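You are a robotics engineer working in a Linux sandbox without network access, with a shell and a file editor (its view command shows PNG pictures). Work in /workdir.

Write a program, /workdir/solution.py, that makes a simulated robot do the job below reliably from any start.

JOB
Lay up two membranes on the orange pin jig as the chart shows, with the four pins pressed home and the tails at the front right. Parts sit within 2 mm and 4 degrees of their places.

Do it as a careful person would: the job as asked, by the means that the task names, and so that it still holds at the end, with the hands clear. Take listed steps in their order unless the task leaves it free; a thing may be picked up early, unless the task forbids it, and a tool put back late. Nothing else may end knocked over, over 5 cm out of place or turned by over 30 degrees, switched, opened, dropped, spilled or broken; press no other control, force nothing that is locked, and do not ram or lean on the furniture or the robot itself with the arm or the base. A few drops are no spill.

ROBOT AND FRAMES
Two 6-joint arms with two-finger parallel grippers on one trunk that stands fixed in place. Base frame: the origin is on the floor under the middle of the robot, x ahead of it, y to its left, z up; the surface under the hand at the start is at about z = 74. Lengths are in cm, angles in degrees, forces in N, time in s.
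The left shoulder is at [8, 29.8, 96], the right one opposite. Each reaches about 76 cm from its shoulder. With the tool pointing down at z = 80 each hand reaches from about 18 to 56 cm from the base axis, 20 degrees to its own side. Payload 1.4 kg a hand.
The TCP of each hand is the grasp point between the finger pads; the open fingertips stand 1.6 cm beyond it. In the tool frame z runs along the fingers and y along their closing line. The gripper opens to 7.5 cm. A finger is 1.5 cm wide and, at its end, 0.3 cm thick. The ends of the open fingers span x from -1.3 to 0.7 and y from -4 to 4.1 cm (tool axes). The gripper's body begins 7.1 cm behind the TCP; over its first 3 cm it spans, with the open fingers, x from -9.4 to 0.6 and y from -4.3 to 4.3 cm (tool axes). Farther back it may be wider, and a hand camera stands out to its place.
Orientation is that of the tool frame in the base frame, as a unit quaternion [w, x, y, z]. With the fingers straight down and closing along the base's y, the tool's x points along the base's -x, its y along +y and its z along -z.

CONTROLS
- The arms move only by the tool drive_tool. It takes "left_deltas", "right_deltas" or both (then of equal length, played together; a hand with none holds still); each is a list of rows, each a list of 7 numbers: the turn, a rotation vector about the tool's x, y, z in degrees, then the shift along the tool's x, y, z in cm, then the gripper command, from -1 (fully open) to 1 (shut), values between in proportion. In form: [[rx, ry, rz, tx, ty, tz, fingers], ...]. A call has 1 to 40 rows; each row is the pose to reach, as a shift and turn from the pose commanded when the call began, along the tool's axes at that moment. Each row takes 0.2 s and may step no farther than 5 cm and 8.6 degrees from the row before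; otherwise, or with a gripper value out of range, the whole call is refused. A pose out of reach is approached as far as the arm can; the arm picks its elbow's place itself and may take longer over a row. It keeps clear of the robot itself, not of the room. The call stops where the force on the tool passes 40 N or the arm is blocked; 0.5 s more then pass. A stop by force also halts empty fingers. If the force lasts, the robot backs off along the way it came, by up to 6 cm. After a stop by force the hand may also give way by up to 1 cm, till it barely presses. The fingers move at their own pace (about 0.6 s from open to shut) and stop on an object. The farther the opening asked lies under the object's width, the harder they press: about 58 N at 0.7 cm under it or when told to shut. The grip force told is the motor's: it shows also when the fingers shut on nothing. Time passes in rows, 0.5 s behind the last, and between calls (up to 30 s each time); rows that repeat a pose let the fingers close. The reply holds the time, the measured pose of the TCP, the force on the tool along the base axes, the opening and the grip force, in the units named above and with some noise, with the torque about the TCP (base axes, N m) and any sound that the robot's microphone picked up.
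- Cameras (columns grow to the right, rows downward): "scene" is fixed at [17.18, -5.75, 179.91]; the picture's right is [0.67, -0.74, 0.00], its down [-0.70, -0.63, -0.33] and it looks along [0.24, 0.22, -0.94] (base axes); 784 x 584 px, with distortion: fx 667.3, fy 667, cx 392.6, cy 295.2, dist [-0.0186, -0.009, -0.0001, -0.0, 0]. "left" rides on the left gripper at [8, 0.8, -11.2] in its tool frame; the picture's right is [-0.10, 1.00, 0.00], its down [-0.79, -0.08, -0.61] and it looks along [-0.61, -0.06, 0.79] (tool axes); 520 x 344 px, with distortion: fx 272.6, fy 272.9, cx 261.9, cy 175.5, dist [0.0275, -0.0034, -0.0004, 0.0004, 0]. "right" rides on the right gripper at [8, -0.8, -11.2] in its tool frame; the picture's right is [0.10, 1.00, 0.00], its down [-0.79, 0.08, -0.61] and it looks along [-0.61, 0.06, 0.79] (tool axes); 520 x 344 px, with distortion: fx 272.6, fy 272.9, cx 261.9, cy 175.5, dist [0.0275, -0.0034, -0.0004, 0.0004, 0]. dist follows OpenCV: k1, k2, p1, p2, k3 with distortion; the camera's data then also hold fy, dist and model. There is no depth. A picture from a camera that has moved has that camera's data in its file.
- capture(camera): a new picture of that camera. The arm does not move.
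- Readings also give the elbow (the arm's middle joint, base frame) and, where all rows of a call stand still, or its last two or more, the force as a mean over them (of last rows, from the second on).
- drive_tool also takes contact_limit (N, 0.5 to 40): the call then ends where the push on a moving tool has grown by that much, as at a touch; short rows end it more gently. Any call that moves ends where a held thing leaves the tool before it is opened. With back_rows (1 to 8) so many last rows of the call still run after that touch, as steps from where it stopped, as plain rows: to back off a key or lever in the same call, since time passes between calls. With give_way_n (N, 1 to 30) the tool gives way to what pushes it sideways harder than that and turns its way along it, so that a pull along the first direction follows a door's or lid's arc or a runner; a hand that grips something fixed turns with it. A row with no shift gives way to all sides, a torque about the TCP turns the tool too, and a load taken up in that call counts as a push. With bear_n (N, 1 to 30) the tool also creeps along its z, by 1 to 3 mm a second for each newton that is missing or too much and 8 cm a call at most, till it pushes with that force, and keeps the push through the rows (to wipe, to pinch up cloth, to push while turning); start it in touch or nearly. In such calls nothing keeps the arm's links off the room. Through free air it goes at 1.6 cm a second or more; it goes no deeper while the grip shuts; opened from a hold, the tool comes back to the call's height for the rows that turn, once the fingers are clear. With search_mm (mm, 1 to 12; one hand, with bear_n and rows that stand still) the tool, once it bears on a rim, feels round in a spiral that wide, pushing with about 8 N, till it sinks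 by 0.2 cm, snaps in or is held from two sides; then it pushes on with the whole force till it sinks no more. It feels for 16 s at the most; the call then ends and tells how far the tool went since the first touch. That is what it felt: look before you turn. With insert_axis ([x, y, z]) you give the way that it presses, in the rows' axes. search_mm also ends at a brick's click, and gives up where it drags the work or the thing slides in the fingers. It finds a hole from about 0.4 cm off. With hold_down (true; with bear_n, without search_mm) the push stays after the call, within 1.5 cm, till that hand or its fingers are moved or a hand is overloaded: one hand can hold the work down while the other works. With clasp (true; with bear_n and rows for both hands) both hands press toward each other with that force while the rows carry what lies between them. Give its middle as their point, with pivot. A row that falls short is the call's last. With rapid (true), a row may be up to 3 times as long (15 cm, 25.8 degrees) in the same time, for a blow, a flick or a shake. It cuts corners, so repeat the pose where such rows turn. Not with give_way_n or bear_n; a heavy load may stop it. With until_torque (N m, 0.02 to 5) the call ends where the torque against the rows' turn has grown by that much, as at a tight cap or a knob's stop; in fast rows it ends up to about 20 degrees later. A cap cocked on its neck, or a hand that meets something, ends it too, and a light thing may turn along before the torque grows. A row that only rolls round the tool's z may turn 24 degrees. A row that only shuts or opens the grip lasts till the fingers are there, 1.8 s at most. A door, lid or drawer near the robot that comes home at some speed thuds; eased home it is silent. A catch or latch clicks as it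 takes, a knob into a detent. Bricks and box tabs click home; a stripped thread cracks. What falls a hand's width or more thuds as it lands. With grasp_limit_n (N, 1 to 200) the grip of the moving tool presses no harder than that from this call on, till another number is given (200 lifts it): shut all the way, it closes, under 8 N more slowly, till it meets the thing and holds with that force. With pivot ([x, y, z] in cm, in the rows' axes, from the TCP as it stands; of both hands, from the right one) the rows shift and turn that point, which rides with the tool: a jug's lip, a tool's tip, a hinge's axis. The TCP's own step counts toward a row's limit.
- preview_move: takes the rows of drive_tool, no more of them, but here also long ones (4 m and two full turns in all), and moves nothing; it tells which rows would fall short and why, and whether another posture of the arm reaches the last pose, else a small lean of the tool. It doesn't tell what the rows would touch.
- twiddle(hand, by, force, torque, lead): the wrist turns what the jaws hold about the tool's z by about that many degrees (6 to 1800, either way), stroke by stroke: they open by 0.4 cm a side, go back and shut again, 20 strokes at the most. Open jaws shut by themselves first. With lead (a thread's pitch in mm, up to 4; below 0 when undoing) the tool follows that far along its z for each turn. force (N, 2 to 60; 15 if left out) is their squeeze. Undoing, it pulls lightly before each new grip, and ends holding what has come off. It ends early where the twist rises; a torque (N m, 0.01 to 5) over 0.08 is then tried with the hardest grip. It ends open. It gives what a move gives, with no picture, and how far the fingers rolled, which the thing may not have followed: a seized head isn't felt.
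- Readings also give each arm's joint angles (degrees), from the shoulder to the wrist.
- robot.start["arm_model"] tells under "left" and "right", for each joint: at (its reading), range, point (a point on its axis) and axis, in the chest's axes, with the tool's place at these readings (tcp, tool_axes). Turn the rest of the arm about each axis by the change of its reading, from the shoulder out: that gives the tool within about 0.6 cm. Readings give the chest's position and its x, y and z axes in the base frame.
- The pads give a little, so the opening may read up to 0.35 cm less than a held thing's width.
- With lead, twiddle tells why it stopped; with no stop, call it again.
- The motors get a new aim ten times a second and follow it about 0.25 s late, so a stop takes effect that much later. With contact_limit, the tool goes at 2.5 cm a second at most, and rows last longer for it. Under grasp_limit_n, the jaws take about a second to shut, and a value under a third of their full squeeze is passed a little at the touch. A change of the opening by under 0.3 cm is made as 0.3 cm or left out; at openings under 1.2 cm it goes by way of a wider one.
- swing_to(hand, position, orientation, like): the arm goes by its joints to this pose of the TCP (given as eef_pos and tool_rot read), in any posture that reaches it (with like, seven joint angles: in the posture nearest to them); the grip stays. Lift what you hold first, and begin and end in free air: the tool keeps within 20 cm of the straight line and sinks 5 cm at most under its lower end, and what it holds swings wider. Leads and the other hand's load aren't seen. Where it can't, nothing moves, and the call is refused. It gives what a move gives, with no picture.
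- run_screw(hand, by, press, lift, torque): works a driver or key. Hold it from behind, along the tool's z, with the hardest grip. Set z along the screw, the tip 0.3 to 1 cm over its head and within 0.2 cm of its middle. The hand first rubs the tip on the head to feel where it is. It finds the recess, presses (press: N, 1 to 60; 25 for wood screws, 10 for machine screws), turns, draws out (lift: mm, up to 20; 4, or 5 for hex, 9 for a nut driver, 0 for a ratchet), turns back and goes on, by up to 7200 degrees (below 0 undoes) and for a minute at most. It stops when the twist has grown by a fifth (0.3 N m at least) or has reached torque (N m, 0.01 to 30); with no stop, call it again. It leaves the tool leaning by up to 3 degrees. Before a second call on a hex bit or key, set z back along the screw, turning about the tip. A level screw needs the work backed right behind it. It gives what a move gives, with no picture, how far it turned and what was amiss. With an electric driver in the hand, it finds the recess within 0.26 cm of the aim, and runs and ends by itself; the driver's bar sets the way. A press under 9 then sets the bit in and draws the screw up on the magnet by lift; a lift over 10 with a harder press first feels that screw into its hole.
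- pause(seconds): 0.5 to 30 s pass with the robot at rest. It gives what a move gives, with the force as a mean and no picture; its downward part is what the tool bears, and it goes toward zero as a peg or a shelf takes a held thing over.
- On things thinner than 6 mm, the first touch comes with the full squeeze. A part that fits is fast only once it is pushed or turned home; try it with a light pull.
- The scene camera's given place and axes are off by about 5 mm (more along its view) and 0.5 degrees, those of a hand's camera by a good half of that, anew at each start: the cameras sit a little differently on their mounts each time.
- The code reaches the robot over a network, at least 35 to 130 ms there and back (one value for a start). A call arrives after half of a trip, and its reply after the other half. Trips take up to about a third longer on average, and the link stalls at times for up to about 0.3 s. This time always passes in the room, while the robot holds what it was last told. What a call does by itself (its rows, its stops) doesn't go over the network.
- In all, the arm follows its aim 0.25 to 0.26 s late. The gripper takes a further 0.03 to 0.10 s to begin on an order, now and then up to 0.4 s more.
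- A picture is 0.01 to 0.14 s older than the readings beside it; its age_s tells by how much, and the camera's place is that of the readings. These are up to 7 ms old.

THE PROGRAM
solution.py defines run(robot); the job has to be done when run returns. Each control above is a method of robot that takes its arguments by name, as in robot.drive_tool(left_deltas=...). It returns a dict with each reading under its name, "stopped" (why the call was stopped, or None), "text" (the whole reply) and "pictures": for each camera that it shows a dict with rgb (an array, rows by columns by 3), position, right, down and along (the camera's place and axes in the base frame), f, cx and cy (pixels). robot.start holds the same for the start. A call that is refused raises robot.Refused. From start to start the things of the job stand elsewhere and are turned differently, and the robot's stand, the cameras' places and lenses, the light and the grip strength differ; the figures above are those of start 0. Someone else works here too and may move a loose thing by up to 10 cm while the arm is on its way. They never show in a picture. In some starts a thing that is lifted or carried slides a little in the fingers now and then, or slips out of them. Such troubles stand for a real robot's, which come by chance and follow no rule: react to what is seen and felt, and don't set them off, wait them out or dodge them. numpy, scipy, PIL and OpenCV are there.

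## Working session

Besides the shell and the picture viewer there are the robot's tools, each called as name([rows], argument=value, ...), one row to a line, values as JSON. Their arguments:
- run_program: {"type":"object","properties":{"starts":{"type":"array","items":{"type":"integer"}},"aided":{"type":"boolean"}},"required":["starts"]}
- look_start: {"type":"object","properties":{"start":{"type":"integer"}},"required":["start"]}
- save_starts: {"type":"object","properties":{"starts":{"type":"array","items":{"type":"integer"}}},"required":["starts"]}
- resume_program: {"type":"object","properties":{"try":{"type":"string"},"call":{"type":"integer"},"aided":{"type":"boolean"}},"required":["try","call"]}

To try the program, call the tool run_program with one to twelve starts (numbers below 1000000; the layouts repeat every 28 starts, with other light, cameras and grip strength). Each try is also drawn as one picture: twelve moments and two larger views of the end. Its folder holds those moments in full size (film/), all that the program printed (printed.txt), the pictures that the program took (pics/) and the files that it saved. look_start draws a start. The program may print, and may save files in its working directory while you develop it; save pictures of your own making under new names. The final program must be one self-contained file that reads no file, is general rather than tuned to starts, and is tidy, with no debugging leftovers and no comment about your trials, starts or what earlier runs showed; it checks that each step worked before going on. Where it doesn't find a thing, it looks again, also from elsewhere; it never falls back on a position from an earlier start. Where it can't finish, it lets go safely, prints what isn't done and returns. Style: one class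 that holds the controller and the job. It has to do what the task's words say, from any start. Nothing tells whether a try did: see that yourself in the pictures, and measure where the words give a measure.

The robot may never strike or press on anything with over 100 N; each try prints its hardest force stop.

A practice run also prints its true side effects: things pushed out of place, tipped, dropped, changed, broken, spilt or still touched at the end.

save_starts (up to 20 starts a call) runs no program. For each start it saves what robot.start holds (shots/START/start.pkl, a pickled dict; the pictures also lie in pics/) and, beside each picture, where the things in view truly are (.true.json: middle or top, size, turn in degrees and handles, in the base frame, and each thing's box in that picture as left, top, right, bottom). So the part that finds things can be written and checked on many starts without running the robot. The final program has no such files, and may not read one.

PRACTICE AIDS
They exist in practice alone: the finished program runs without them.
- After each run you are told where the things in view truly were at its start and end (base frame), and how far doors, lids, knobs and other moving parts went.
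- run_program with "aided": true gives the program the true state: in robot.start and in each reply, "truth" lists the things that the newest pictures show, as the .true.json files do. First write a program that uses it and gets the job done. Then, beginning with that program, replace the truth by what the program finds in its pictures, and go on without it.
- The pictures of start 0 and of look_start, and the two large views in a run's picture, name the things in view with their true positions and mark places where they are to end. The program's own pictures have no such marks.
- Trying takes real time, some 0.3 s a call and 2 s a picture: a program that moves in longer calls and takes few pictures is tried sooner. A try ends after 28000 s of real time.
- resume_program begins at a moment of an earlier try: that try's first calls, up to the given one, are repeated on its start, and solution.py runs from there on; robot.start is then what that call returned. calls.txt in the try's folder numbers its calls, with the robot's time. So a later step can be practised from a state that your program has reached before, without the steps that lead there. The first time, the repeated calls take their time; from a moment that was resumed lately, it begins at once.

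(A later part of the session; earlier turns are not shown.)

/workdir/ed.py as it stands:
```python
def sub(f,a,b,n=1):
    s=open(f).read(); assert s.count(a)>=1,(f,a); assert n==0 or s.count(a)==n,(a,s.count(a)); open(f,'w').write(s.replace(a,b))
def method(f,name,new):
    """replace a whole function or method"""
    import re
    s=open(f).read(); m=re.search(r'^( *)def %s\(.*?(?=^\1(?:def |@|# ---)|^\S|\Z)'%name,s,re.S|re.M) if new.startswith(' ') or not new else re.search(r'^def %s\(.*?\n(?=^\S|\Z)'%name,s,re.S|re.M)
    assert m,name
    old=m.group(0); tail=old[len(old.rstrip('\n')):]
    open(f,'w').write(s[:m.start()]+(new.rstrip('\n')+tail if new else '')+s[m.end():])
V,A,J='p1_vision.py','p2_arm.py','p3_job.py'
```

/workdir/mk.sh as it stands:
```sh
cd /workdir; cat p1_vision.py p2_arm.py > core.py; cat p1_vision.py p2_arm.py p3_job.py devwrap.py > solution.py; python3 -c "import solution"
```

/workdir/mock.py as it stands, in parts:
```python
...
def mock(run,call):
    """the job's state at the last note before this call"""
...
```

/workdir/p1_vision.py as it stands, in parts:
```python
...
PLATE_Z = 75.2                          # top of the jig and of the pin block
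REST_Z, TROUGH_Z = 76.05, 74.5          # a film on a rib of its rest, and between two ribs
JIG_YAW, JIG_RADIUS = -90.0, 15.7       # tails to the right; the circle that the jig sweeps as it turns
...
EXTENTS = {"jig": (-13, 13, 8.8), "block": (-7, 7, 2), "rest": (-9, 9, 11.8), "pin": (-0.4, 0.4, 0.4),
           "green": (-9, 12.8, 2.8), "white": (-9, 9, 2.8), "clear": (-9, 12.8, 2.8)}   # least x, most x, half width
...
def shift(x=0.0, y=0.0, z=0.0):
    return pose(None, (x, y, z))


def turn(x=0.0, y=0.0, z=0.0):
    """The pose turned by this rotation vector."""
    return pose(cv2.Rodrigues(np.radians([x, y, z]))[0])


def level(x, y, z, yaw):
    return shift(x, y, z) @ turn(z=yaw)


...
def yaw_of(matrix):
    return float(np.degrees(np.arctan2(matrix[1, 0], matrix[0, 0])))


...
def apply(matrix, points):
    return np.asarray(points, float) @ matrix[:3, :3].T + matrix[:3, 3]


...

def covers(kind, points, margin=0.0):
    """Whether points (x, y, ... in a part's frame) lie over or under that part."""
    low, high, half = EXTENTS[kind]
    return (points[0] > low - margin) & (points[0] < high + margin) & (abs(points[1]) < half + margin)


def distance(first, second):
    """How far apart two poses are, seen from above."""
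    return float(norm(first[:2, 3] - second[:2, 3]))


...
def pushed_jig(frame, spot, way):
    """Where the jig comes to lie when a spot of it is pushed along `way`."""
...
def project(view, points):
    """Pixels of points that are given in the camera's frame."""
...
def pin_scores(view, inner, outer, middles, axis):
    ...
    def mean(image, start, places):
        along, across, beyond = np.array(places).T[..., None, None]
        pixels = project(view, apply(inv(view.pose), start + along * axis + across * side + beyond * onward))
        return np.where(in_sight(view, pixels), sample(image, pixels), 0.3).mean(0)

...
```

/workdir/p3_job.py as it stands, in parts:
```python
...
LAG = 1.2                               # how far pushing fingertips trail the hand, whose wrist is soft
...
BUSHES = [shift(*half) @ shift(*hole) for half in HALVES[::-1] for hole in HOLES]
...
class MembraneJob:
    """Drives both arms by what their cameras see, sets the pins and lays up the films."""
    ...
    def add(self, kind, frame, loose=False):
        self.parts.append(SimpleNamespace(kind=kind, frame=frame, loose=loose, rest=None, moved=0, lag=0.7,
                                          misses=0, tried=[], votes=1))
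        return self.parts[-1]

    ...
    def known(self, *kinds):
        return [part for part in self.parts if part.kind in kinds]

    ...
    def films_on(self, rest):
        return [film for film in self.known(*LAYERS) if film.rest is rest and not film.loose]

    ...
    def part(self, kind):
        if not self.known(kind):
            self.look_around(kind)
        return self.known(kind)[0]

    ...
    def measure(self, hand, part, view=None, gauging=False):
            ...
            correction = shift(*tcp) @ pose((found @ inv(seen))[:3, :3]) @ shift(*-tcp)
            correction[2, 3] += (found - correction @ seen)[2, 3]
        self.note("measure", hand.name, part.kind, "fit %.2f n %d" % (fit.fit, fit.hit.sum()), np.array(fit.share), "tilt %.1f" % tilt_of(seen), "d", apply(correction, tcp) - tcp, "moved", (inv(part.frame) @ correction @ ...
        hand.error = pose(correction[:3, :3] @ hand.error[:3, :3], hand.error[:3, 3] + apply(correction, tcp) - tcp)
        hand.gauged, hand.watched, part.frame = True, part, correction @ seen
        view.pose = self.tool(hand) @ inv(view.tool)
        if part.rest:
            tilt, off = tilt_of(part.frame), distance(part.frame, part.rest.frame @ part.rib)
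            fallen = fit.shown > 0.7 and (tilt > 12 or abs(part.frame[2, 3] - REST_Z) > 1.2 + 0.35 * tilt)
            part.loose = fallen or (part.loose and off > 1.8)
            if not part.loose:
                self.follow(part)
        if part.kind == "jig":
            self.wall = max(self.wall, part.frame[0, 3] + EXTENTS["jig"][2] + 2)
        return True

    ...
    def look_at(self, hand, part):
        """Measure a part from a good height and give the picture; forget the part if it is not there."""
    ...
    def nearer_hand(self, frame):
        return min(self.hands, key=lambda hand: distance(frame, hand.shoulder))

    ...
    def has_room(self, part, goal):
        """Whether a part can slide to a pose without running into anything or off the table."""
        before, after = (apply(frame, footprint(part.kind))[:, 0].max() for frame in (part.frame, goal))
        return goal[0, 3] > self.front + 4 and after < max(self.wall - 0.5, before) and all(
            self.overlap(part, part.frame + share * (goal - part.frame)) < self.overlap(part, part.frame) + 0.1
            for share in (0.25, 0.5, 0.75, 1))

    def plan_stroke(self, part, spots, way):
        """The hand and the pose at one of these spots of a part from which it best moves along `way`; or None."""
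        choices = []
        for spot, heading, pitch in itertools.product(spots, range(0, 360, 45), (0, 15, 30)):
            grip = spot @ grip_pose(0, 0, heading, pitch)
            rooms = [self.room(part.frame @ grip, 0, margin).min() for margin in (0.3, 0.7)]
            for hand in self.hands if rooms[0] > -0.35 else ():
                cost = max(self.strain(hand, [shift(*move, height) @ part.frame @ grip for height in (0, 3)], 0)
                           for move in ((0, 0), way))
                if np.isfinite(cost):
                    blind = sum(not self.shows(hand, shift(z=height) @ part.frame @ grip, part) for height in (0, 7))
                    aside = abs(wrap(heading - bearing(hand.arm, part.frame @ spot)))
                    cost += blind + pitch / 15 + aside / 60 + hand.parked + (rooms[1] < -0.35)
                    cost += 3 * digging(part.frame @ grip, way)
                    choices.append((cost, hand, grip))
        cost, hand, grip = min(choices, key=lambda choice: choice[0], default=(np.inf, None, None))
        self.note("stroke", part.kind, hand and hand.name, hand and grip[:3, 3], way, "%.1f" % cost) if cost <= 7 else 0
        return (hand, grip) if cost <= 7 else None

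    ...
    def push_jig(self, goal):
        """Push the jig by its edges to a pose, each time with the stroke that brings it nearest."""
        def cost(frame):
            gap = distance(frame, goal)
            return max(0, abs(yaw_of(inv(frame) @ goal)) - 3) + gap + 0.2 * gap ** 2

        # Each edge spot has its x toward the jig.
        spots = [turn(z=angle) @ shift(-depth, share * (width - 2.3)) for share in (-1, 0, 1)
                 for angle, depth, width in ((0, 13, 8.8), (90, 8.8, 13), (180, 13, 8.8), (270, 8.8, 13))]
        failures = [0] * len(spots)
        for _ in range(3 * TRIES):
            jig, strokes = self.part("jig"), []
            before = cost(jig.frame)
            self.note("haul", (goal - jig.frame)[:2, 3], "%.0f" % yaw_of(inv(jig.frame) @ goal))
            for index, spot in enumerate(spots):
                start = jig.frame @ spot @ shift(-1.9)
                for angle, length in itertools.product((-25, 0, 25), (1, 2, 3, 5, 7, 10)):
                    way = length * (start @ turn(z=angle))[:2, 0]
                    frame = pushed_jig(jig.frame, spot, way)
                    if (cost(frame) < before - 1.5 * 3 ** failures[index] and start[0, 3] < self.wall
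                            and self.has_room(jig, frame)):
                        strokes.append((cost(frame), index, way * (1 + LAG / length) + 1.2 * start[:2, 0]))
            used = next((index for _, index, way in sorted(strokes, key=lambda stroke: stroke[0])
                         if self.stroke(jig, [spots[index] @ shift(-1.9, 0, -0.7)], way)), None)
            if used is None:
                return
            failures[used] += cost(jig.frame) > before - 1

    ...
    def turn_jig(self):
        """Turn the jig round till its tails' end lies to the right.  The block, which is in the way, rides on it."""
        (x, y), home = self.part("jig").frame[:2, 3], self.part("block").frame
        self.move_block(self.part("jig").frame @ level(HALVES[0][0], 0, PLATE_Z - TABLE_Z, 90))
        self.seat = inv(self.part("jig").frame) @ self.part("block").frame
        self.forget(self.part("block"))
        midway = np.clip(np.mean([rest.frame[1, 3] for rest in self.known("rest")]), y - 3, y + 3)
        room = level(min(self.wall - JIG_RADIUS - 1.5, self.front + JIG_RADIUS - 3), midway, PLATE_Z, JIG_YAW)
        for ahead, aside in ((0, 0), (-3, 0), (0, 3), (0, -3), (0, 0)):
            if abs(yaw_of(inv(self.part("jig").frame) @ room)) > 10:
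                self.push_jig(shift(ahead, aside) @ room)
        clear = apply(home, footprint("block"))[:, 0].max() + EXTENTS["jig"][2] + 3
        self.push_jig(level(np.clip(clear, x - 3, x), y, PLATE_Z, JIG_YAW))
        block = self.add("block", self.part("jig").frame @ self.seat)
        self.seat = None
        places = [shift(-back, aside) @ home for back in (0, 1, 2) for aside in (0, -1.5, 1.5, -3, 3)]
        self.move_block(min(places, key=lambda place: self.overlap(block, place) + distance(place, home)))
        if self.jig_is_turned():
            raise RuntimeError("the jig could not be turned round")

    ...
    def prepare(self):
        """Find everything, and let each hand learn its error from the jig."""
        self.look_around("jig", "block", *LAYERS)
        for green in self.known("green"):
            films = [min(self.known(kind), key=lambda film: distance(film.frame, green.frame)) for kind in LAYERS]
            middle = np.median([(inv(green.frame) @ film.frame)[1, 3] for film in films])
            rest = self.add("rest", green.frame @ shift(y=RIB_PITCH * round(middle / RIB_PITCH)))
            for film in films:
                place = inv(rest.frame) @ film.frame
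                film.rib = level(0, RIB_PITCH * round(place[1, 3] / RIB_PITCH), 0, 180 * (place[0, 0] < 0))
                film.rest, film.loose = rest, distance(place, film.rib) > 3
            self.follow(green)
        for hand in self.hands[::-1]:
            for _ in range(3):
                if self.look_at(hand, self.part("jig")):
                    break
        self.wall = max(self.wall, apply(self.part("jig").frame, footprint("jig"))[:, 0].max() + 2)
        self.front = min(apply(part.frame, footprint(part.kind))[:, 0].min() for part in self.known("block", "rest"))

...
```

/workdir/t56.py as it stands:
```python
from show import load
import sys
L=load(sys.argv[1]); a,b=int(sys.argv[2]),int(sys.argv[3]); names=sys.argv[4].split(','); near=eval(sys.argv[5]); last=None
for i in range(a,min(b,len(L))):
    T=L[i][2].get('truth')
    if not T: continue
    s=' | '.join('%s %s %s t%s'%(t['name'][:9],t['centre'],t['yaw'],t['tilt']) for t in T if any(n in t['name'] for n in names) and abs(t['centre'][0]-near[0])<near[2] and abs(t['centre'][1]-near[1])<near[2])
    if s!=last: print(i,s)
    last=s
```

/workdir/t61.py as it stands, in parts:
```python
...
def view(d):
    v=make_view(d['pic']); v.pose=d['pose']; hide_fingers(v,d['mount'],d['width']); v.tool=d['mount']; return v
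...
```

```bash
cd /workdir && awk '($1>=222 && $1<=268)' runs/055_start114/out.txt | cut -c1-175; python3 t56.py 55_114 222 400 "jig" "(45,3,26)" | cut -c1-100 | head -40; python3 show.py 55_114 3 1 248 252 256 259 263 266
```

```text
222 measure left block fit 1.00 n 128 [1. 1. 0. 0.] tilt 1.1 d [ 0.    0.   -0.33] moved [-0.01 -0.11  0.  ] -1.5 at [53.39  0.42 76.4 ] 9
222 haul [-12.52   3.14] 170
222 stroke jig left [ 11.27 -10.13   0.69] [-12.    2.7] 2.4
225 measure left jig fit 0.96 n 143 [1.   0.96 0.89 0.  ] tilt 1.5 d [0.   0.   0.75] moved [0.49 0.26 0.  ] 0.5 at [53.13  2.08 75.2 ] 100
227 measure left jig fit 0.95 n 140 [1.   0.92 0.91 0.  ] tilt 0.1 d [ 0.  0. -0.] moved [-0.18  0.11  0.  ] -0.1 at [53.06  1.88 75.2 ] 100
229 measure left jig fit 0.92 n 135 [1.   0.83 0.89 0.  ] tilt 0.2 d [0.   0.   0.02] moved [-0.03  0.11  0.  ] -0.1 at [52.95  1.83 75.2 ] 100
229 approached 2 0.10 0.17 [-0.05  0.05 -0.05] False [-6.4, 1.6, 1.9]
230   force [5.6, -1.0, -2.8]
232 measure left jig fit 0.93 n 239 [1.   0.88 0.9  0.  ] tilt 0.3 d [ 0.    0.   -0.01] moved [-0.08  3.46  0.  ] 14.2 at [49.56  1.14 75.2 ] 114
232 pull [-3.39 -0.69  0.  ] 14.2
232 haul [-8.62  3.64] 156
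232 stroke jig right [-14.9    0.8    0.69] [-0.42  9.29] 3.6
236 measure right jig fit 1.00 n 199 [1. 1. 1. 0.] tilt 1.3 d [-0.    0.    0.56] moved [ 0.54 -1.28  0.  ] -0.6 at [50.5   2.16 75.2 ] 114
238 measure right jig fit 0.99 n 180 [1.   0.99 1.   0.  ] tilt 0.1 d [0.   0.   0.03] moved [-0.03 -0.1   0.  ] -0.4 at [50.61  2.18 75.2 ] 114
240 measure right jig fit 0.96 n 160 [0.97 0.92 1.   0.  ] tilt 0.2 d [0.   0.   0.01] moved [0.15 0.06 0.  ] 0.4 at [50.49  2.29 75.2 ] 114
242 measure right jig fit 0.94 n 154 [0.97 0.86 1.   0.  ] tilt 0.1 d [ 0.  0. -0.] moved [0.06 0.06 0.  ] 0.1 at [50.41  2.32 75.2 ] 114
242 approached 3 -0.05 0.03 [-0.14 -0.1   0.18] False [1.1, -0.3, 1.4]
243   force [-6.2, -7.4, 3.2]
245 measure right jig fit 0.98 n 165 [1.   0.96 0.98 0.  ] tilt 0.6 d [-0.    0.   -0.18] moved [ 5.37 -0.61  0.  ] 6.3 at [48.78  7.47 75.2 ] 120
245 pull [-1.63  5.15  0.  ] 6.3
245 haul [-7.84 -2.7 ] 150
245 stroke jig left [ 10.7 -10.7   0.9] [-12.19  -1.65] 2.1
249 measure left jig fit 0.99 n 229 [0.95 1.   1.   0.  ] tilt 1.0 d [ 0.    0.   -0.05] moved [0.2  1.32 0.  ] -1.0 at [47.54  6.98 75.2 ] 119
251 measure left jig fit 0.98 n 152 [0.93 1.   1.   0.  ] tilt 0.4 d [-0.    0.   -0.04] moved [-0.24  0.23  0.  ] -0.2 at [47.46  6.66 75.2 ] 119
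253 measure left jig fit 0.99 n 132 [0.94 1.   1.   0.  ] tilt 0.0 d [-0.    0.   -0.01] moved [-0.04 -0.04  0.  ] 0.1 at [47.51  6.64 75.2 ] 119
253 approached 2 0.04 0.14 [0.01 0.2  0.21] False [-1.8, 1.2, 2.4]
254   force [6.3, 0.1, 4.6]
256 measure left jig fit 0.99 n 96 [0.98 1.   1.   0.  ] tilt 0.0 d [-0.    0.   -0.18] moved [-0.01  4.54  0.  ] 18.6 at [43.56  4.42 75.2 ] 138
256 pull [-3.96 -2.22  0.  ] 18.6
256 haul [-2.61  0.35] 132
256 stroke jig left [ 10.7 -10.7   0.9] [-11.13  -5.24] 0.4
259 measure left jig fit 1.00 n 230 [0.98 1.   1.   0.  ] tilt 0.3 d [0.   0.   0.23] moved [ 0.15 -0.17  0.  ] -0.1 at [43.56  4.64 75.2 ] 138
261 measure left jig fit 0.99 n 162 [0.98 1.   1.   0.  ] tilt 0.2 d [0.   0.   0.02] moved [0.   0.12 0.  ] -0.0 at [43.47  4.55 75.2 ] 138
263 measure left jig fit 0.99 n 132 [0.94 1.   1.   0.  ] tilt 0.1 d [0.   0.   0.01] moved [-0.04  0.23  0.  ] -0.2 at [43.35  4.36 75.2 ] 137
263 approached 2 -0.08 0.13 [ 0.21 -0.14 -0.29] False [-0.4, 0.5, 0.7]
264   force [5.6, 1.6, 5.0]
266 measure left jig fit 1.00 n 90 [1. 1. 1. 0.] tilt 0.7 d [ 0.   0.  -0.2] moved [-0.11  4.29  0.  ] 18.5 at [40.52  1.12 75.2 ] 156
266 pull [-2.82 -3.24  0.  ] 18.5
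266 haul [0.42 3.65] 114
266 stroke jig left [-14.1   -6.5    0.69] [-8.44  8.94] 3.1
222 pin jig [52.9, 2.2, 74.6] 103.0 t0
230 pin jig [49.7, 1.7, 74.6] 117.0 t0
243 pin jig [48.2, 6.8, 74.6] 124.0 t0
244 pin jig [48.0, 7.0, 74.6] 124.0 t0
254 pin jig [44.2, 5.0, 74.6] 141.0 t0
255 pin jig [44.0, 4.9, 74.6] 142.0 t0
264 pin jig [41.0, 1.9, 74.6] 160.0 t0
265 pin jig [40.9, 1.9, 74.6] 160.0 t0
278 pin jig [37.8, 3.0, 74.6] 171.0 t0
289 pin jig [39.1, 6.7, 74.6] -171.0 t0
300 pin jig [38.5, 2.8, 74.6] -153.0 t0
301 pin jig [38.5, 2.7, 74.6] -152.0 t0
315 pin jig [37.5, 5.7, 74.6] -137.0 t0
327 pin jig [40.3, 3.9, 74.6] -124.0 t0
328 pin jig [40.4, 3.9, 74.6] -124.0 t0
342 pin jig [37.8, 5.9, 74.6] -110.0 t0
353 pin jig [41.7, 3.9, 74.6] -91.0 t0
364 pin jig [40.4, 4.4, 74.6] -88.0 t0
365 pin jig [40.1, 4.4, 74.6] -88.0 t0
375 pin jig [49.0, 5.2, 74.6] -83.0 t0
376 pin jig [49.2, 5.2, 74.6] -83.0 t0
386 pin jig [49.5, 3.7, 74.6] -87.0 t0
387 pin jig [49.5, 3.6, 74.6] -87.0 t0
397 pin jig [49.7, 1.9, 74.6] -88.0 t0
398 pin jig [49.7, 1.8, 74.6] -88.0 t0
```

View /workdir/pics/a.png

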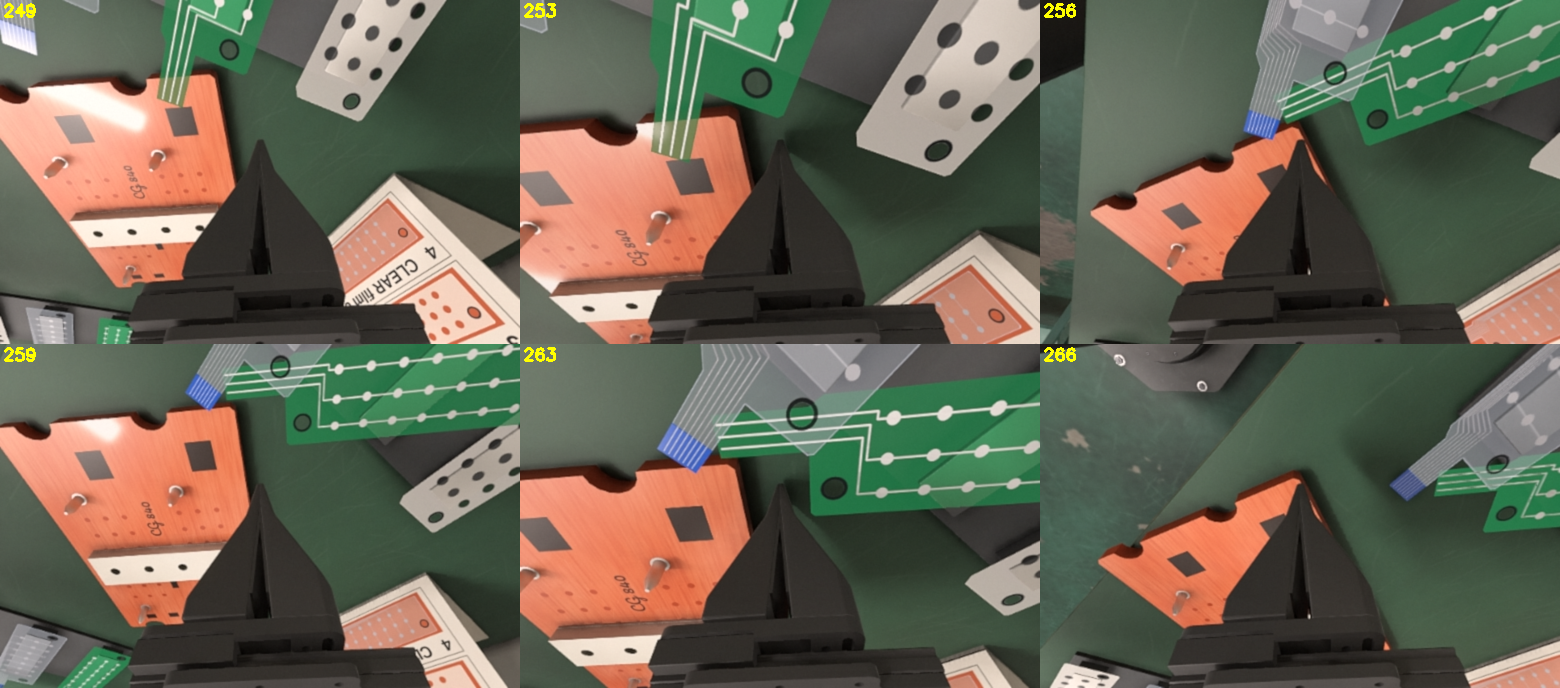

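```bash
cd /workdir && head -24 runs/055_start114/out.txt | cut -c1-170; awk '($1>=92 && $1<=145)' runs/055_start114/out.txt | cut -c1-150; cat mock.py; grep -l "push_jig" t*.py
```

```text
3 survey jig None
3 survey white (np.float64(1.0), np.float64(1.0), array([54.51, 33.04, 76.36]), -83.08952007239802)
3 survey white (np.float64(0.58), np.float64(1.0), array([ 33.03, -27.49,  76.65]), -82.94810214326648)
3 survey green (np.float64(0.96), np.float64(1.0), array([45.67, 32.05, 76.27]), -82.978666231205)
3 survey green None
3 survey clear (np.float64(0.52), np.float64(1.0), array([ 41.98, -26.33,  76.54]), -82.71582972804141)
3 survey block (np.float64(0.68), np.float64(1.0), array([74.78, 18.14, 74.91]), -87.37080477110199)
5 survey jig (np.float64(1.0), np.float64(0.8), array([53.31,  1.38, 75.67]), 99.3325400446154)
5 survey white (np.float64(0.57), np.float64(0.95), array([ 31.66, -20.52,  75.82]), -85.63296235287851)
5 survey green (np.float64(0.79), np.float64(0.58), array([ 49.56, -21.33,  76.03]), -86.43689247957765)
5 survey clear (np.float64(0.98), np.float64(0.53), array([39.43, 31.3 , 77.24]), -86.90745440689118)
5 survey clear (np.float64(0.58), np.float64(0.98), array([ 40.65, -21.84,  75.94]), 93.9829759737974)
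5 survey block (np.float64(1.0), np.float64(1.0), array([33.56,  5.78, 75.62]), -84.90986419952647)
7 survey white (np.float64(1.0), np.float64(0.32), array([57.42, 33.28, 77.  ]), -86.4376100617158)
7 survey clear (np.float64(0.39), np.float64(0.96), array([67.74,  6.63, 76.95]), -97.1642843491728)
10 survey white (np.float64(1.0), np.float64(0.97), array([ 31.76, -29.23,  76.2 ]), -83.80277354501729)
10 survey clear (np.float64(0.93), np.float64(0.88), array([ 40.45, -28.13,  75.77]), -83.52359204709653)
13 measure right jig fit 1.00 n 448 [1. 1. 1. 0.] tilt 4.9 d [-0.23  0.63  0.33] moved [0. 0. 0.] -0.0 at [53.31  1.38 75.2 ] 99
16 measure left jig fit 1.00 n 440 [1. 1. 1. 0.] tilt 2.5 d [ 0.31 -0.08 -0.16] moved [0. 0. 0.] -0.0 at [53.31  1.38 75.2 ] 99
16 pin plan 0 block right 10 1.7 1.3
19 measure right block fit 1.00 n 127 [1. 1. 0. 0.] tilt 0.9 d [ 0.    0.   -0.27] moved [ 1.1  -0.44  0.  ] -0.5 at [33.22  4.65 75.2 ] -85
21 measure right block fit 1.00 n 120 [1. 1. 0. 0.] tilt 0.5 d [0.   0.   0.03] moved [-0.09  0.16  0.  ] -0.3 at [33.37  4.74 75.2 ] -86
23 measure right block fit 0.97 n 112 [0.97 0.96 0.   0.  ] tilt 0.0 d [ 0.    0.   -0.05] moved [-0.13 -0.06  0.  ] 0.1 at [33.3   4.87 75.2 ] -86
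23 approached 2 -0.16 0.17 [-0.07 -0.05  0.08] False [-1.2, -0.8, 0.0]
93 measure right block fit 0.98 n 123 [0.97 1.   0.   0.  ] tilt 0.0 d [0.   0.   0.06] moved [0.   0.01 0.  ] -0.1 at [33.69  4.89 75.2 ] -85
95 measure right block fit 0.97 n 111 [0.97 1.   0.   0.  ] tilt 0.5 d [-0.    0.   -0.03] moved [-0.21 -0.23  0.  ] -0.1 at [33.44  5.08 75.2 ] -85
97 measure right block fit 0.97 n 109 [0.97 1.   0.   0.  ] tilt 0.2 d [ 0.    0.   -0.03] moved [-0.02 -0.02  0.  ] -0.0 at [33.42  5.1  75.2 ] -86
97 approached 3 -0.16 0.15 [ 0.27 -0.2  -0.64] False [3.4, 2.2, 0.9]
99 measure right block fit 0.98 n 119 [0.97 1.   0.   0.  ] tilt 0.0 d [ 0.    0.   -0.02] moved [1.29 0.05 0.  ] 0.4 at [33.57  3.81 75.2 ] -85
99 empty 0.0
101 pin plan 2 block right 28 -5.1 2.2
104 measure right block fit 1.00 n 92 [1. 1. 0. 0.] tilt 0.2 d [-0.   -0.   -0.13] moved [ 0.38 -0.22  0.  ] 0.1 at [33.39  3.41 75.2 ] -85
106 measure right block fit 0.98 n 126 [0.98 1.   0.   0.  ] tilt 0.1 d [0. 0. 0.] moved [-0.13 -0.02  0.  ] -0.1 at [33.36  3.54 75.2 ] -85
108 measure right block fit 0.98 n 112 [0.98 1.   0.   0.  ] tilt 0.4 d [0.   0.   0.03] moved [-0.15 -0.06  0.  ] -0.1 at [33.29  3.68 75.2 ] -85
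108 approached 2 0.10 0.15 [-0.21 -0.11 -0.07] False [1.8, 2.7, -0.2]
110 measure right block fit 1.00 n 113 [1. 1. 0. 0.] tilt 0.2 d [ 0.  0. -0.] moved [0.04 0.01 0.  ] 0.1 at [33.3   3.64 75.2 ] -85
110 pin [0.74 0.05 2.97] [-0.47  0.   -0.88] 0.65
114 measure right jig fit 0.99 n 328 [0.97 1.   1.   0.  ] tilt 2.1 d [0.   0.   0.27] moved [ 1.15 -0.66  0.  ] 0.3 at [53.55  2.58 75.2 ] 100
116 measure right jig fit 0.99 n 334 [0.98 1.   0.99 0.  ] tilt 0.1 d [ 0.    0.   -0.02] moved [ 0.14  0.02 -0.  ] -0.0 at [53.51  2.71 75.2 ] 100
118 measure right jig fit 1.00 n 326 [1.   0.99 1.   0.  ] tilt 0.0 d [0.   0.   0.02] moved [0.02 0.05 0.  ] 0.1 at [53.45  2.72 75.2 ] 100
120 measure right jig fit 1.00 n 327 [1. 1. 1. 0.] tilt 0.2 d [-0.    0.    0.01] moved [-0.06 -0.01  0.  ] -0.1 at [53.47  2.66 75.2 ] 99
122 measure right jig fit 1.00 n 326 [1. 1. 1. 0.] tilt 0.2 d [0. 0. 0.] moved [0.04 0.01 0.  ] 0.1 at [53.46  2.71 75.2 ] 100
122 over bush [0. 0.] [ 0.08 -0.06  0.24]
124 measure right jig fit 0.99 n 327 [1.   0.99 0.99 0.  ] tilt 0.1 d [ 0.  0. -0.] moved [-0.04  0.02  0.  ] 0.0 at [53.45  2.67 75.2 ] 100
124 pecked [ 0.02 -0.03 -0.17] [0.7, 0.4, 1.1]
126 measure right jig fit 0.99 n 321 [1.   0.99 0.97 0.  ] tilt 0.1 d [0.   0.   0.15] moved [-0.    0.02  0.  ] -0.0 at [53.43  2.66 75.2 ] 100
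126 pressed True [ 0.02 -0.05 -1.08]
132 measure left jig fit 1.00 n 167 [1. 1. 1. 0.] tilt 1.0 d [ 0.    0.   -0.06] moved [-1.87  0.48  0.  ] -1.0 at [53.26  0.74 75.2 ] 99
132 stray [36.5  -9.38 74.  ] 0.56
136 measure right jig fit 0.99 n 211 [1.   0.99 0.98 0.  ] tilt 0.6 d [ 0.    0.   -0.71] moved [-0.13 -0.43  0.  ] 0.3 at [53.71  0.67 75.2 ] 99
140 measure right jig fit 0.98 n 225 [1.   1.   0.95 0.  ] tilt 0.2 d [0.   0.   0.07] moved [0.21 0.18 0.  ] 0.2 at [53.5   0.86 75.2 ] 99
140 examine pin [0.79 0.3 ] [36.72 -9.47 74.  ] -0
140 pin plan 3 pin left 20 0 1.0
143 measure left jig fit 0.98 n 210 [1.  1.  0.9 0. ] tilt 1.0 d [ 0.    0.   -0.48] moved [-0.31 -0.48  0.  ] 0.8 at [54.02  0.62 75.2 ] 100
143 measure pin 0.63 [37.36 -9.72 74.  ] 0
145 measure left jig fit 0.95 n 169 [1.   1.   0.84 0.  ] tilt 0.1 d [0.   0.   0.02] moved [ 0.04 -0.    0.  ] -0.1 at [54.01  0.66 75.2 ] 100
145 measure pin 0.55 [37.28 -9.55 74.  ] 0
from solution import *
from show import load
def mock(run,call):
    """the job's state at the last note before this call"""
    L,N=load(run,True)
    job=MembraneJob(SimpleNamespace(start=L[0][2])); job.note=lambda *a:None
    n=[n for n in N if n[0]<=call][-1]
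    job.state=[x[2] for x in L[:call+1] if 'left_eef_pos' in x[2]][-1]
    for h,(e,ld),m in zip(job.hands,n[2],n[5]):
        h.error=e; h.mount=m; h.gauged=True
    for k,f in n[3]: job.add(k,f)
    job.laid=[x if isinstance(x,int) else len(x) for x in n[4]]
    for f in job.known(*LAYERS):
        r=job.rest_near(f)
        if r is not None:
            p=inv(r.frame)@f.frame; f.rib=level(0,9*round(p[1,3]/9),0,0); f.rest=r; f.frame=r.frame@f.rib
    jig=job.part('jig'); job.wall=apply(jig.frame,footprint('jig'))[:,0].max()+2
    job.front=min(apply(p.frame,footprint(p.kind))[:,0].min() for p in job.known('block','rest'))
    return job,L,N
```

```bash
cd /workdir && python3 show.py 55_114 2 1.0 3 5; grep -c "survey" runs/055_*/out.txt; grep -h "^[0-9]* survey jig" runs/055_*/out.txt | cut -c1-100
```

```text
runs/055_start112/out.txt:8
runs/055_start113/out.txt:13
runs/055_start114/out.txt:17
runs/055_start115/out.txt:13
runs/055_start116/out.txt:23
runs/055_start117/out.txt:9
runs/055_start118/out.txt:9
runs/055_start119/out.txt:8
runs/055_start120/out.txt:8
runs/055_start121/out.txt:9
runs/055_start122/out.txt:8
runs/055_start137/out.txt:8
4 survey jig (np.float64(1.0), np.float64(1.0), array([48.69, 19.75, 75.66]), -90.38734863922652)
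3 survey jig (np.float64(0.47), np.float64(1.0), array([52.82, -1.72, 76.18]), -89.61640284389766)
5 survey jig (np.float64(0.97), np.float64(0.81), array([52.77,  0.73, 73.95]), -88.30170498342764)
3 survey jig None
5 survey jig (np.float64(1.0), np.float64(0.8), array([53.31,  1.38, 75.67]), 99.3325400446154)
3 survey jig (np.float64(0.82), np.float64(1.0), array([43.04,  8.56, 76.14]), -90.12541156078704)
3 survey jig (np.float64(1.0), np.float64(1.0), array([38.89, 18.32, 75.03]), -90.1848432529666)
3 survey jig (np.float64(1.0), np.float64(1.0), array([43.18,  9.8 , 76.6 ]), -89.69333406521437)
3 survey jig (np.float64(0.41), np.float64(1.0), array([42.5 , 12.25, 75.82]), -89.99633131923093)
5 survey jig (np.float64(0.98), np.float64(0.72), array([43.79, 13.03, 75.4 ]), -91.12814979866533)
3 survey jig (np.float64(1.0), np.float64(1.0), array([47.74,  9.43, 75.32]), -89.62847070773655)
3 survey jig (np.float64(1.0), np.float64(1.0), array([43.56, -0.66, 74.38]), -89.89236134494816)
3 survey jig (np.float64(1.0), np.float64(1.0), array([51.  , 10.22, 76.09]), -79.87219244831037)
3 survey jig (np.float64(1.0), np.float64(1.0), array([43.45, 13.71, 75.64]), -90.1548030919907)
3 survey jig (np.float64(0.98), np.float64(1.0), array([47.38,  4.59, 75.63]), 91.82618876890567)
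```

View /workdir/pics/a.png

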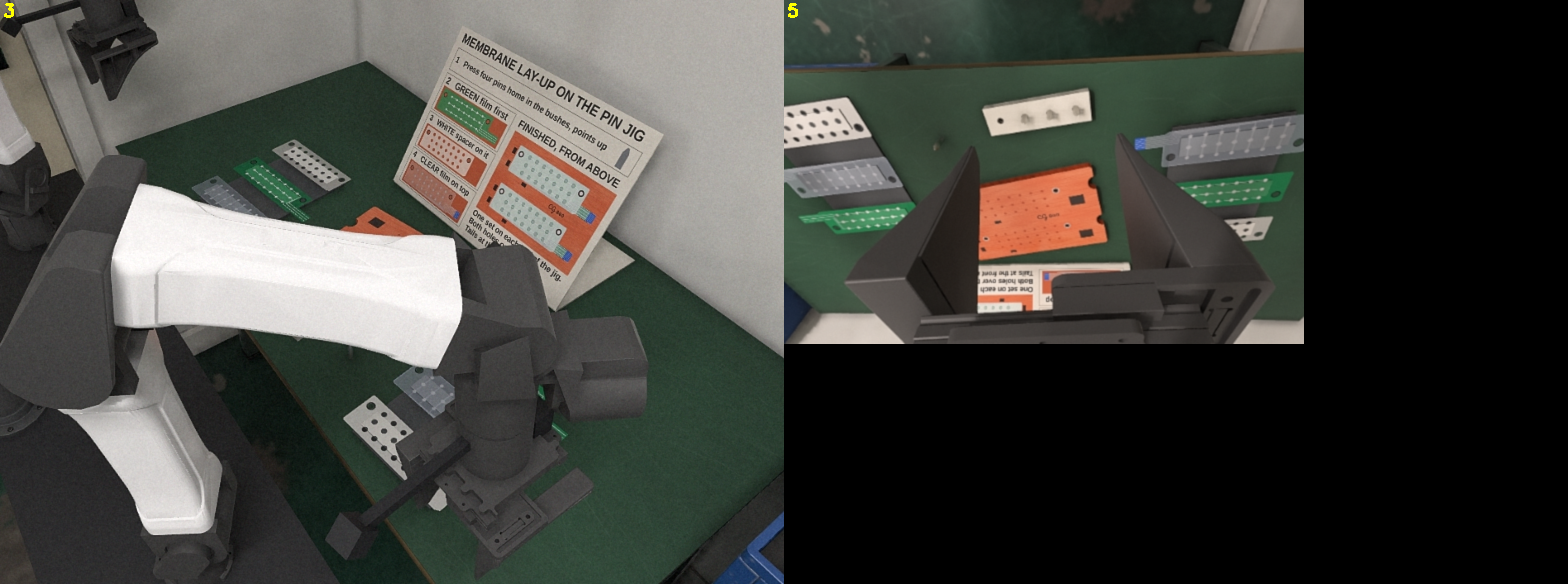

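```bash
cd /workdir && cat > e4.py <<'E'
from ed import *
sub(V, '''def covers(kind, points, margin=0.0):
    """Whether points (x, y, ... in a part's frame) lie over or under that part."""
    low, high, half = EXTENTS[kind]
    return (points[0] > low - margin) & (points[0] < high + margin) & (abs(points[1]) < half + margin)
''', '''def beyond(kind, points):
    """How far points (x, y, ... in a part's frame) lie outside that part's outline."""
    low, high, half = EXTENTS[kind]
    return np.max([low - points[0], points[0] - high, abs(points[1]) - half], axis=0)


def covers(kind, points, margin=0.0):
    """Whether such points lie over or under the part."""
    return beyond(kind, points) < margin
''')
sub(V, '''        along, across, beyond = np.array(places).T[..., None, None]
        pixels = project(view, apply(inv(view.pose), start + along * axis + across * side + beyond * onward))
''', '''        along, across, farther = np.array(places).T[..., None, None]
        pixels = project(view, apply(inv(view.pose), start + along * axis + across * side + farther * onward))
''')
sub(J, '''    def plan_stroke(self, part, spots, way):''', '''    def berth(self, points):
        """How far these points stay from the rests and from the films, whose tails stand out over them."""
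        return min(beyond(part.kind, apply(inv(part.frame), points).T).min()
                   for rest in self.known("rest") for part in [rest, *self.films_on(rest)])

    def plan_stroke(self, part, spots, way):''')
sub(J, '''                    frame = pushed_jig(jig.frame, spot, way)
                    if (cost(frame) < before - 1.5 * 3 ** failures[index] and start[0, 3] < self.wall
                            and self.has_room(jig, frame)):
                        strokes.append((cost(frame), index, way * (1 + LAG / length) + 1.2 * start[:2, 0]))
''', '''                    frame, stroke = pushed_jig(jig.frame, spot, way), way * (1 + LAG / length) + 1.2 * start[:2, 0]
                    path = start[:3, 3] + np.outer(np.linspace(0, 1, 7), (*stroke, 0))
                    berth = min(self.berth(path), self.berth((frame @ BUSHES)[:, :3, 3]) + 1)
                    after = cost(frame) + 10 * max(0, 3.5 - berth) ** 2
                    if after < needed and start[0, 3] < self.wall and self.has_room(jig, frame):
                        strokes.append((after, index, stroke))
''')
sub(J, '''                start = jig.frame @ spot @ shift(-1.9)
''', '''                start, needed = jig.frame @ spot @ shift(-1.9), before - 1.5 * 3 ** failures[index]
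''')
sub(J, '''        (x, y), home = self.part("jig").frame[:2, 3], self.part("block").frame
''', '''        (x, y), home = self.part("jig").frame[:2, 3], self.part("block").frame
        for film in self.known("green"):
            self.look_at(self.nearer_hand(film.frame), film)
''')
sub(J, '''distance(place, film.rib) > 3
''', '''distance(place, film.rib) > 6
''')
sub(J, '''            fallen = fit.shown > 0.7 and (tilt > 12 or abs(part.frame[2, 3] - REST_Z) > 1.2 + 0.35 * tilt)
            part.loose = fallen or (part.loose and off > 1.8)
''', '''            fallen = tilt > 12 or abs(part.frame[2, 3] - REST_Z) > 1.2 + 0.35 * tilt
            askew = abs((inv(part.rest.frame) @ part.frame)[1, 0]) > 0.3
            part.loose = askew or (fallen and (fit.shown > 0.7 or off > 4)) or (part.loose and off > 1.8)
''')
E
python3 e4.py && sh mk.sh && cat > t71.py <<'E'
# offline haul simulation
from mock import *
import sys,time
def sim(run,call,seed,old=False):
    job,L,N=mock(run,call); rng=np.random.default_rng(seed)
    T={}
    for t in L[0][2]['truth']: T.setdefault(t['name'],[]).append(t)
    job.parts=[p for p in job.parts if p.kind=='jig']
    tj=T['pin jig'][0]; job.part('jig').frame=level(*tj['centre'][:2],PLATE_Z,tj['yaw'])
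    for t in T['film rest']:
        r=job.add('rest',level(*(np.array(t['centre'][:2])+rng.normal(0,.6,2)),REST_Z,t['yaw']))
        for k,y in (('clear',-9),('green',0),('white',9)) if t['centre'][1]>0 else (('white',-9),('clear',0),('green',9)):
            f=job.add(k,r.frame@shift(y=y)); f.rest=r; f.rib=shift(y=y)
    job.pins=[0,1,2,3]; job.seat=level(-1.2,0,1.2,90); job.sockets=[]
    n=[0]; worst=[9,9]
    B=MembraneJob.berth
    if old: job.berth=lambda p:9
    def stroke(part,spots,way,force=None):
        pl=job.plan_stroke(part,spots,way)
        if pl is None: return False
        pl[0].parked=False
        for h in job.hands:
            if h is not pl[0]: h.parked=True
        spot=spots[0]@shift(1.9,0,.7); st=part.frame@spots[0]
        w=way-1.2*st[:2,0]; w=w*(1-LAG/norm(w))*rng.uniform(.6,1.05)
        worst[0]=min(worst[0],B(job,st[:3,3]+np.outer(np.linspace(0,1,12),(*way,0))))
        part.frame=shift(*rng.normal(0,.6,2))@pushed_jig(part.frame,spot,w)@turn(z=rng.normal(0,2)); n[0]+=1
        worst[1]=min(worst[1],B(job,(part.frame@BUSHES)[:,:3,3]))
        return True
    job.stroke=stroke
    x,y=job.part('jig').frame[:2,3]
    midway = np.clip(np.mean([rest.frame[1, 3] for rest in job.known("rest")]), y - 3, y + 3)
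    room = level(min(job.wall - JIG_RADIUS - 1.5, job.front + JIG_RADIUS - 3), midway, PLATE_Z, JIG_YAW)
    for ahead, aside in ((0, 0), (-3, 0), (0, 3), (0, -3), (0, 0)):
        if abs(yaw_of(inv(job.part("jig").frame) @ room)) > 10: job.push_jig(shift(ahead, aside) @ room)
    job.push_jig(level(x-3,y,PLATE_Z,JIG_YAW))
    f=job.part('jig').frame
    return '%s seed %d old %d strokes %d end %s %.0f finger %.1f pins %.1f'%(run,seed,old,n[0],f[:2,3],yaw_of(f),*worst)
if __name__=='__main__':
    from multiprocessing import Pool
    for r in Pool(4).starmap(sim,[(run,call,s,old) for run,call in (('55_114',200),('55_137',150)) for old in (1,0) for s in range(5)]): print(r)
E
nproc; time python3 t71.py
```

```text
2
55_114 seed 0 old 1 strokes 13 end [49.06  2.97] -89 finger -0.7 pins 3.2
55_114 seed 1 old 1 strokes 14 end [49.69  1.49] -90 finger 0.2 pins 4.3
55_114 seed 2 old 1 strokes 14 end [49.87  2.24] -93 finger 0.6 pins 5.1
55_114 seed 3 old 1 strokes 13 end [48.92  1.89] -92 finger 2.4 pins 6.6
55_114 seed 4 old 1 strokes 13 end [50.04  2.82] -91 finger 0.9 pins 3.8
55_114 seed 0 old 0 strokes 18 end [48.97  3.37] -93 finger 2.8 pins 5.0
55_114 seed 1 old 0 strokes 17 end [50.3   2.86] -90 finger 3.0 pins 3.9
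55_114 seed 2 old 0 strokes 14 end [48.7   3.94] -91 finger 3.3 pins 3.8
55_114 seed 3 old 0 strokes 18 end [49.53  3.37] -93 finger 3.5 pins 5.6
55_114 seed 4 old 0 strokes 13 end [49.91  3.37] -91 finger 3.0 pins 4.9
55_137 seed 0 old 1 strokes 14 end [44.28  4.49] -92 finger 0.5 pins 3.3
55_137 seed 1 old 1 strokes 15 end [43.48  4.12] -93 finger -1.2 pins 4.8
55_137 seed 2 old 1 strokes 19 end [45.02  5.44] -93 finger -0.5 pins 3.1
55_137 seed 3 old 1 strokes 15 end [44.08  4.28] -87 finger -0.3 pins 4.5
55_137 seed 4 old 1 strokes 13 end [44.22  4.37] -91 finger 1.9 pins 4.3
55_137 seed 0 old 0 strokes 20 end [44.22  5.64] -93 finger 3.2 pins 3.4
55_137 seed 1 old 0 strokes 15 end [43.22  4.95] -91 finger 2.8 pins 2.5
55_137 seed 2 old 0 strokes 17 end [44.3  6. ] -90 finger 3.4 pins 3.2
55_137 seed 3 old 0 strokes 15 end [43.92  4.53] -90 finger 2.4 pins 3.1
55_137 seed 4 old 0 strokes 14 end [45.12  5.72] -89 finger 2.8 pins 4.3
real	0m34.719s
user	1m6.105s
sys	0m0.737s
```

```bash
cd /workdir && sh mk.sh && wc -l solution.py && ls runs | tail -15
```

```text
1931 solution.py
054_start17
054_start22
054_start6
055_start112
055_start113
055_start114
055_start115
055_start116
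055_start117
055_start118
055_start119
055_start120
055_start121
055_start122
055_start137
```

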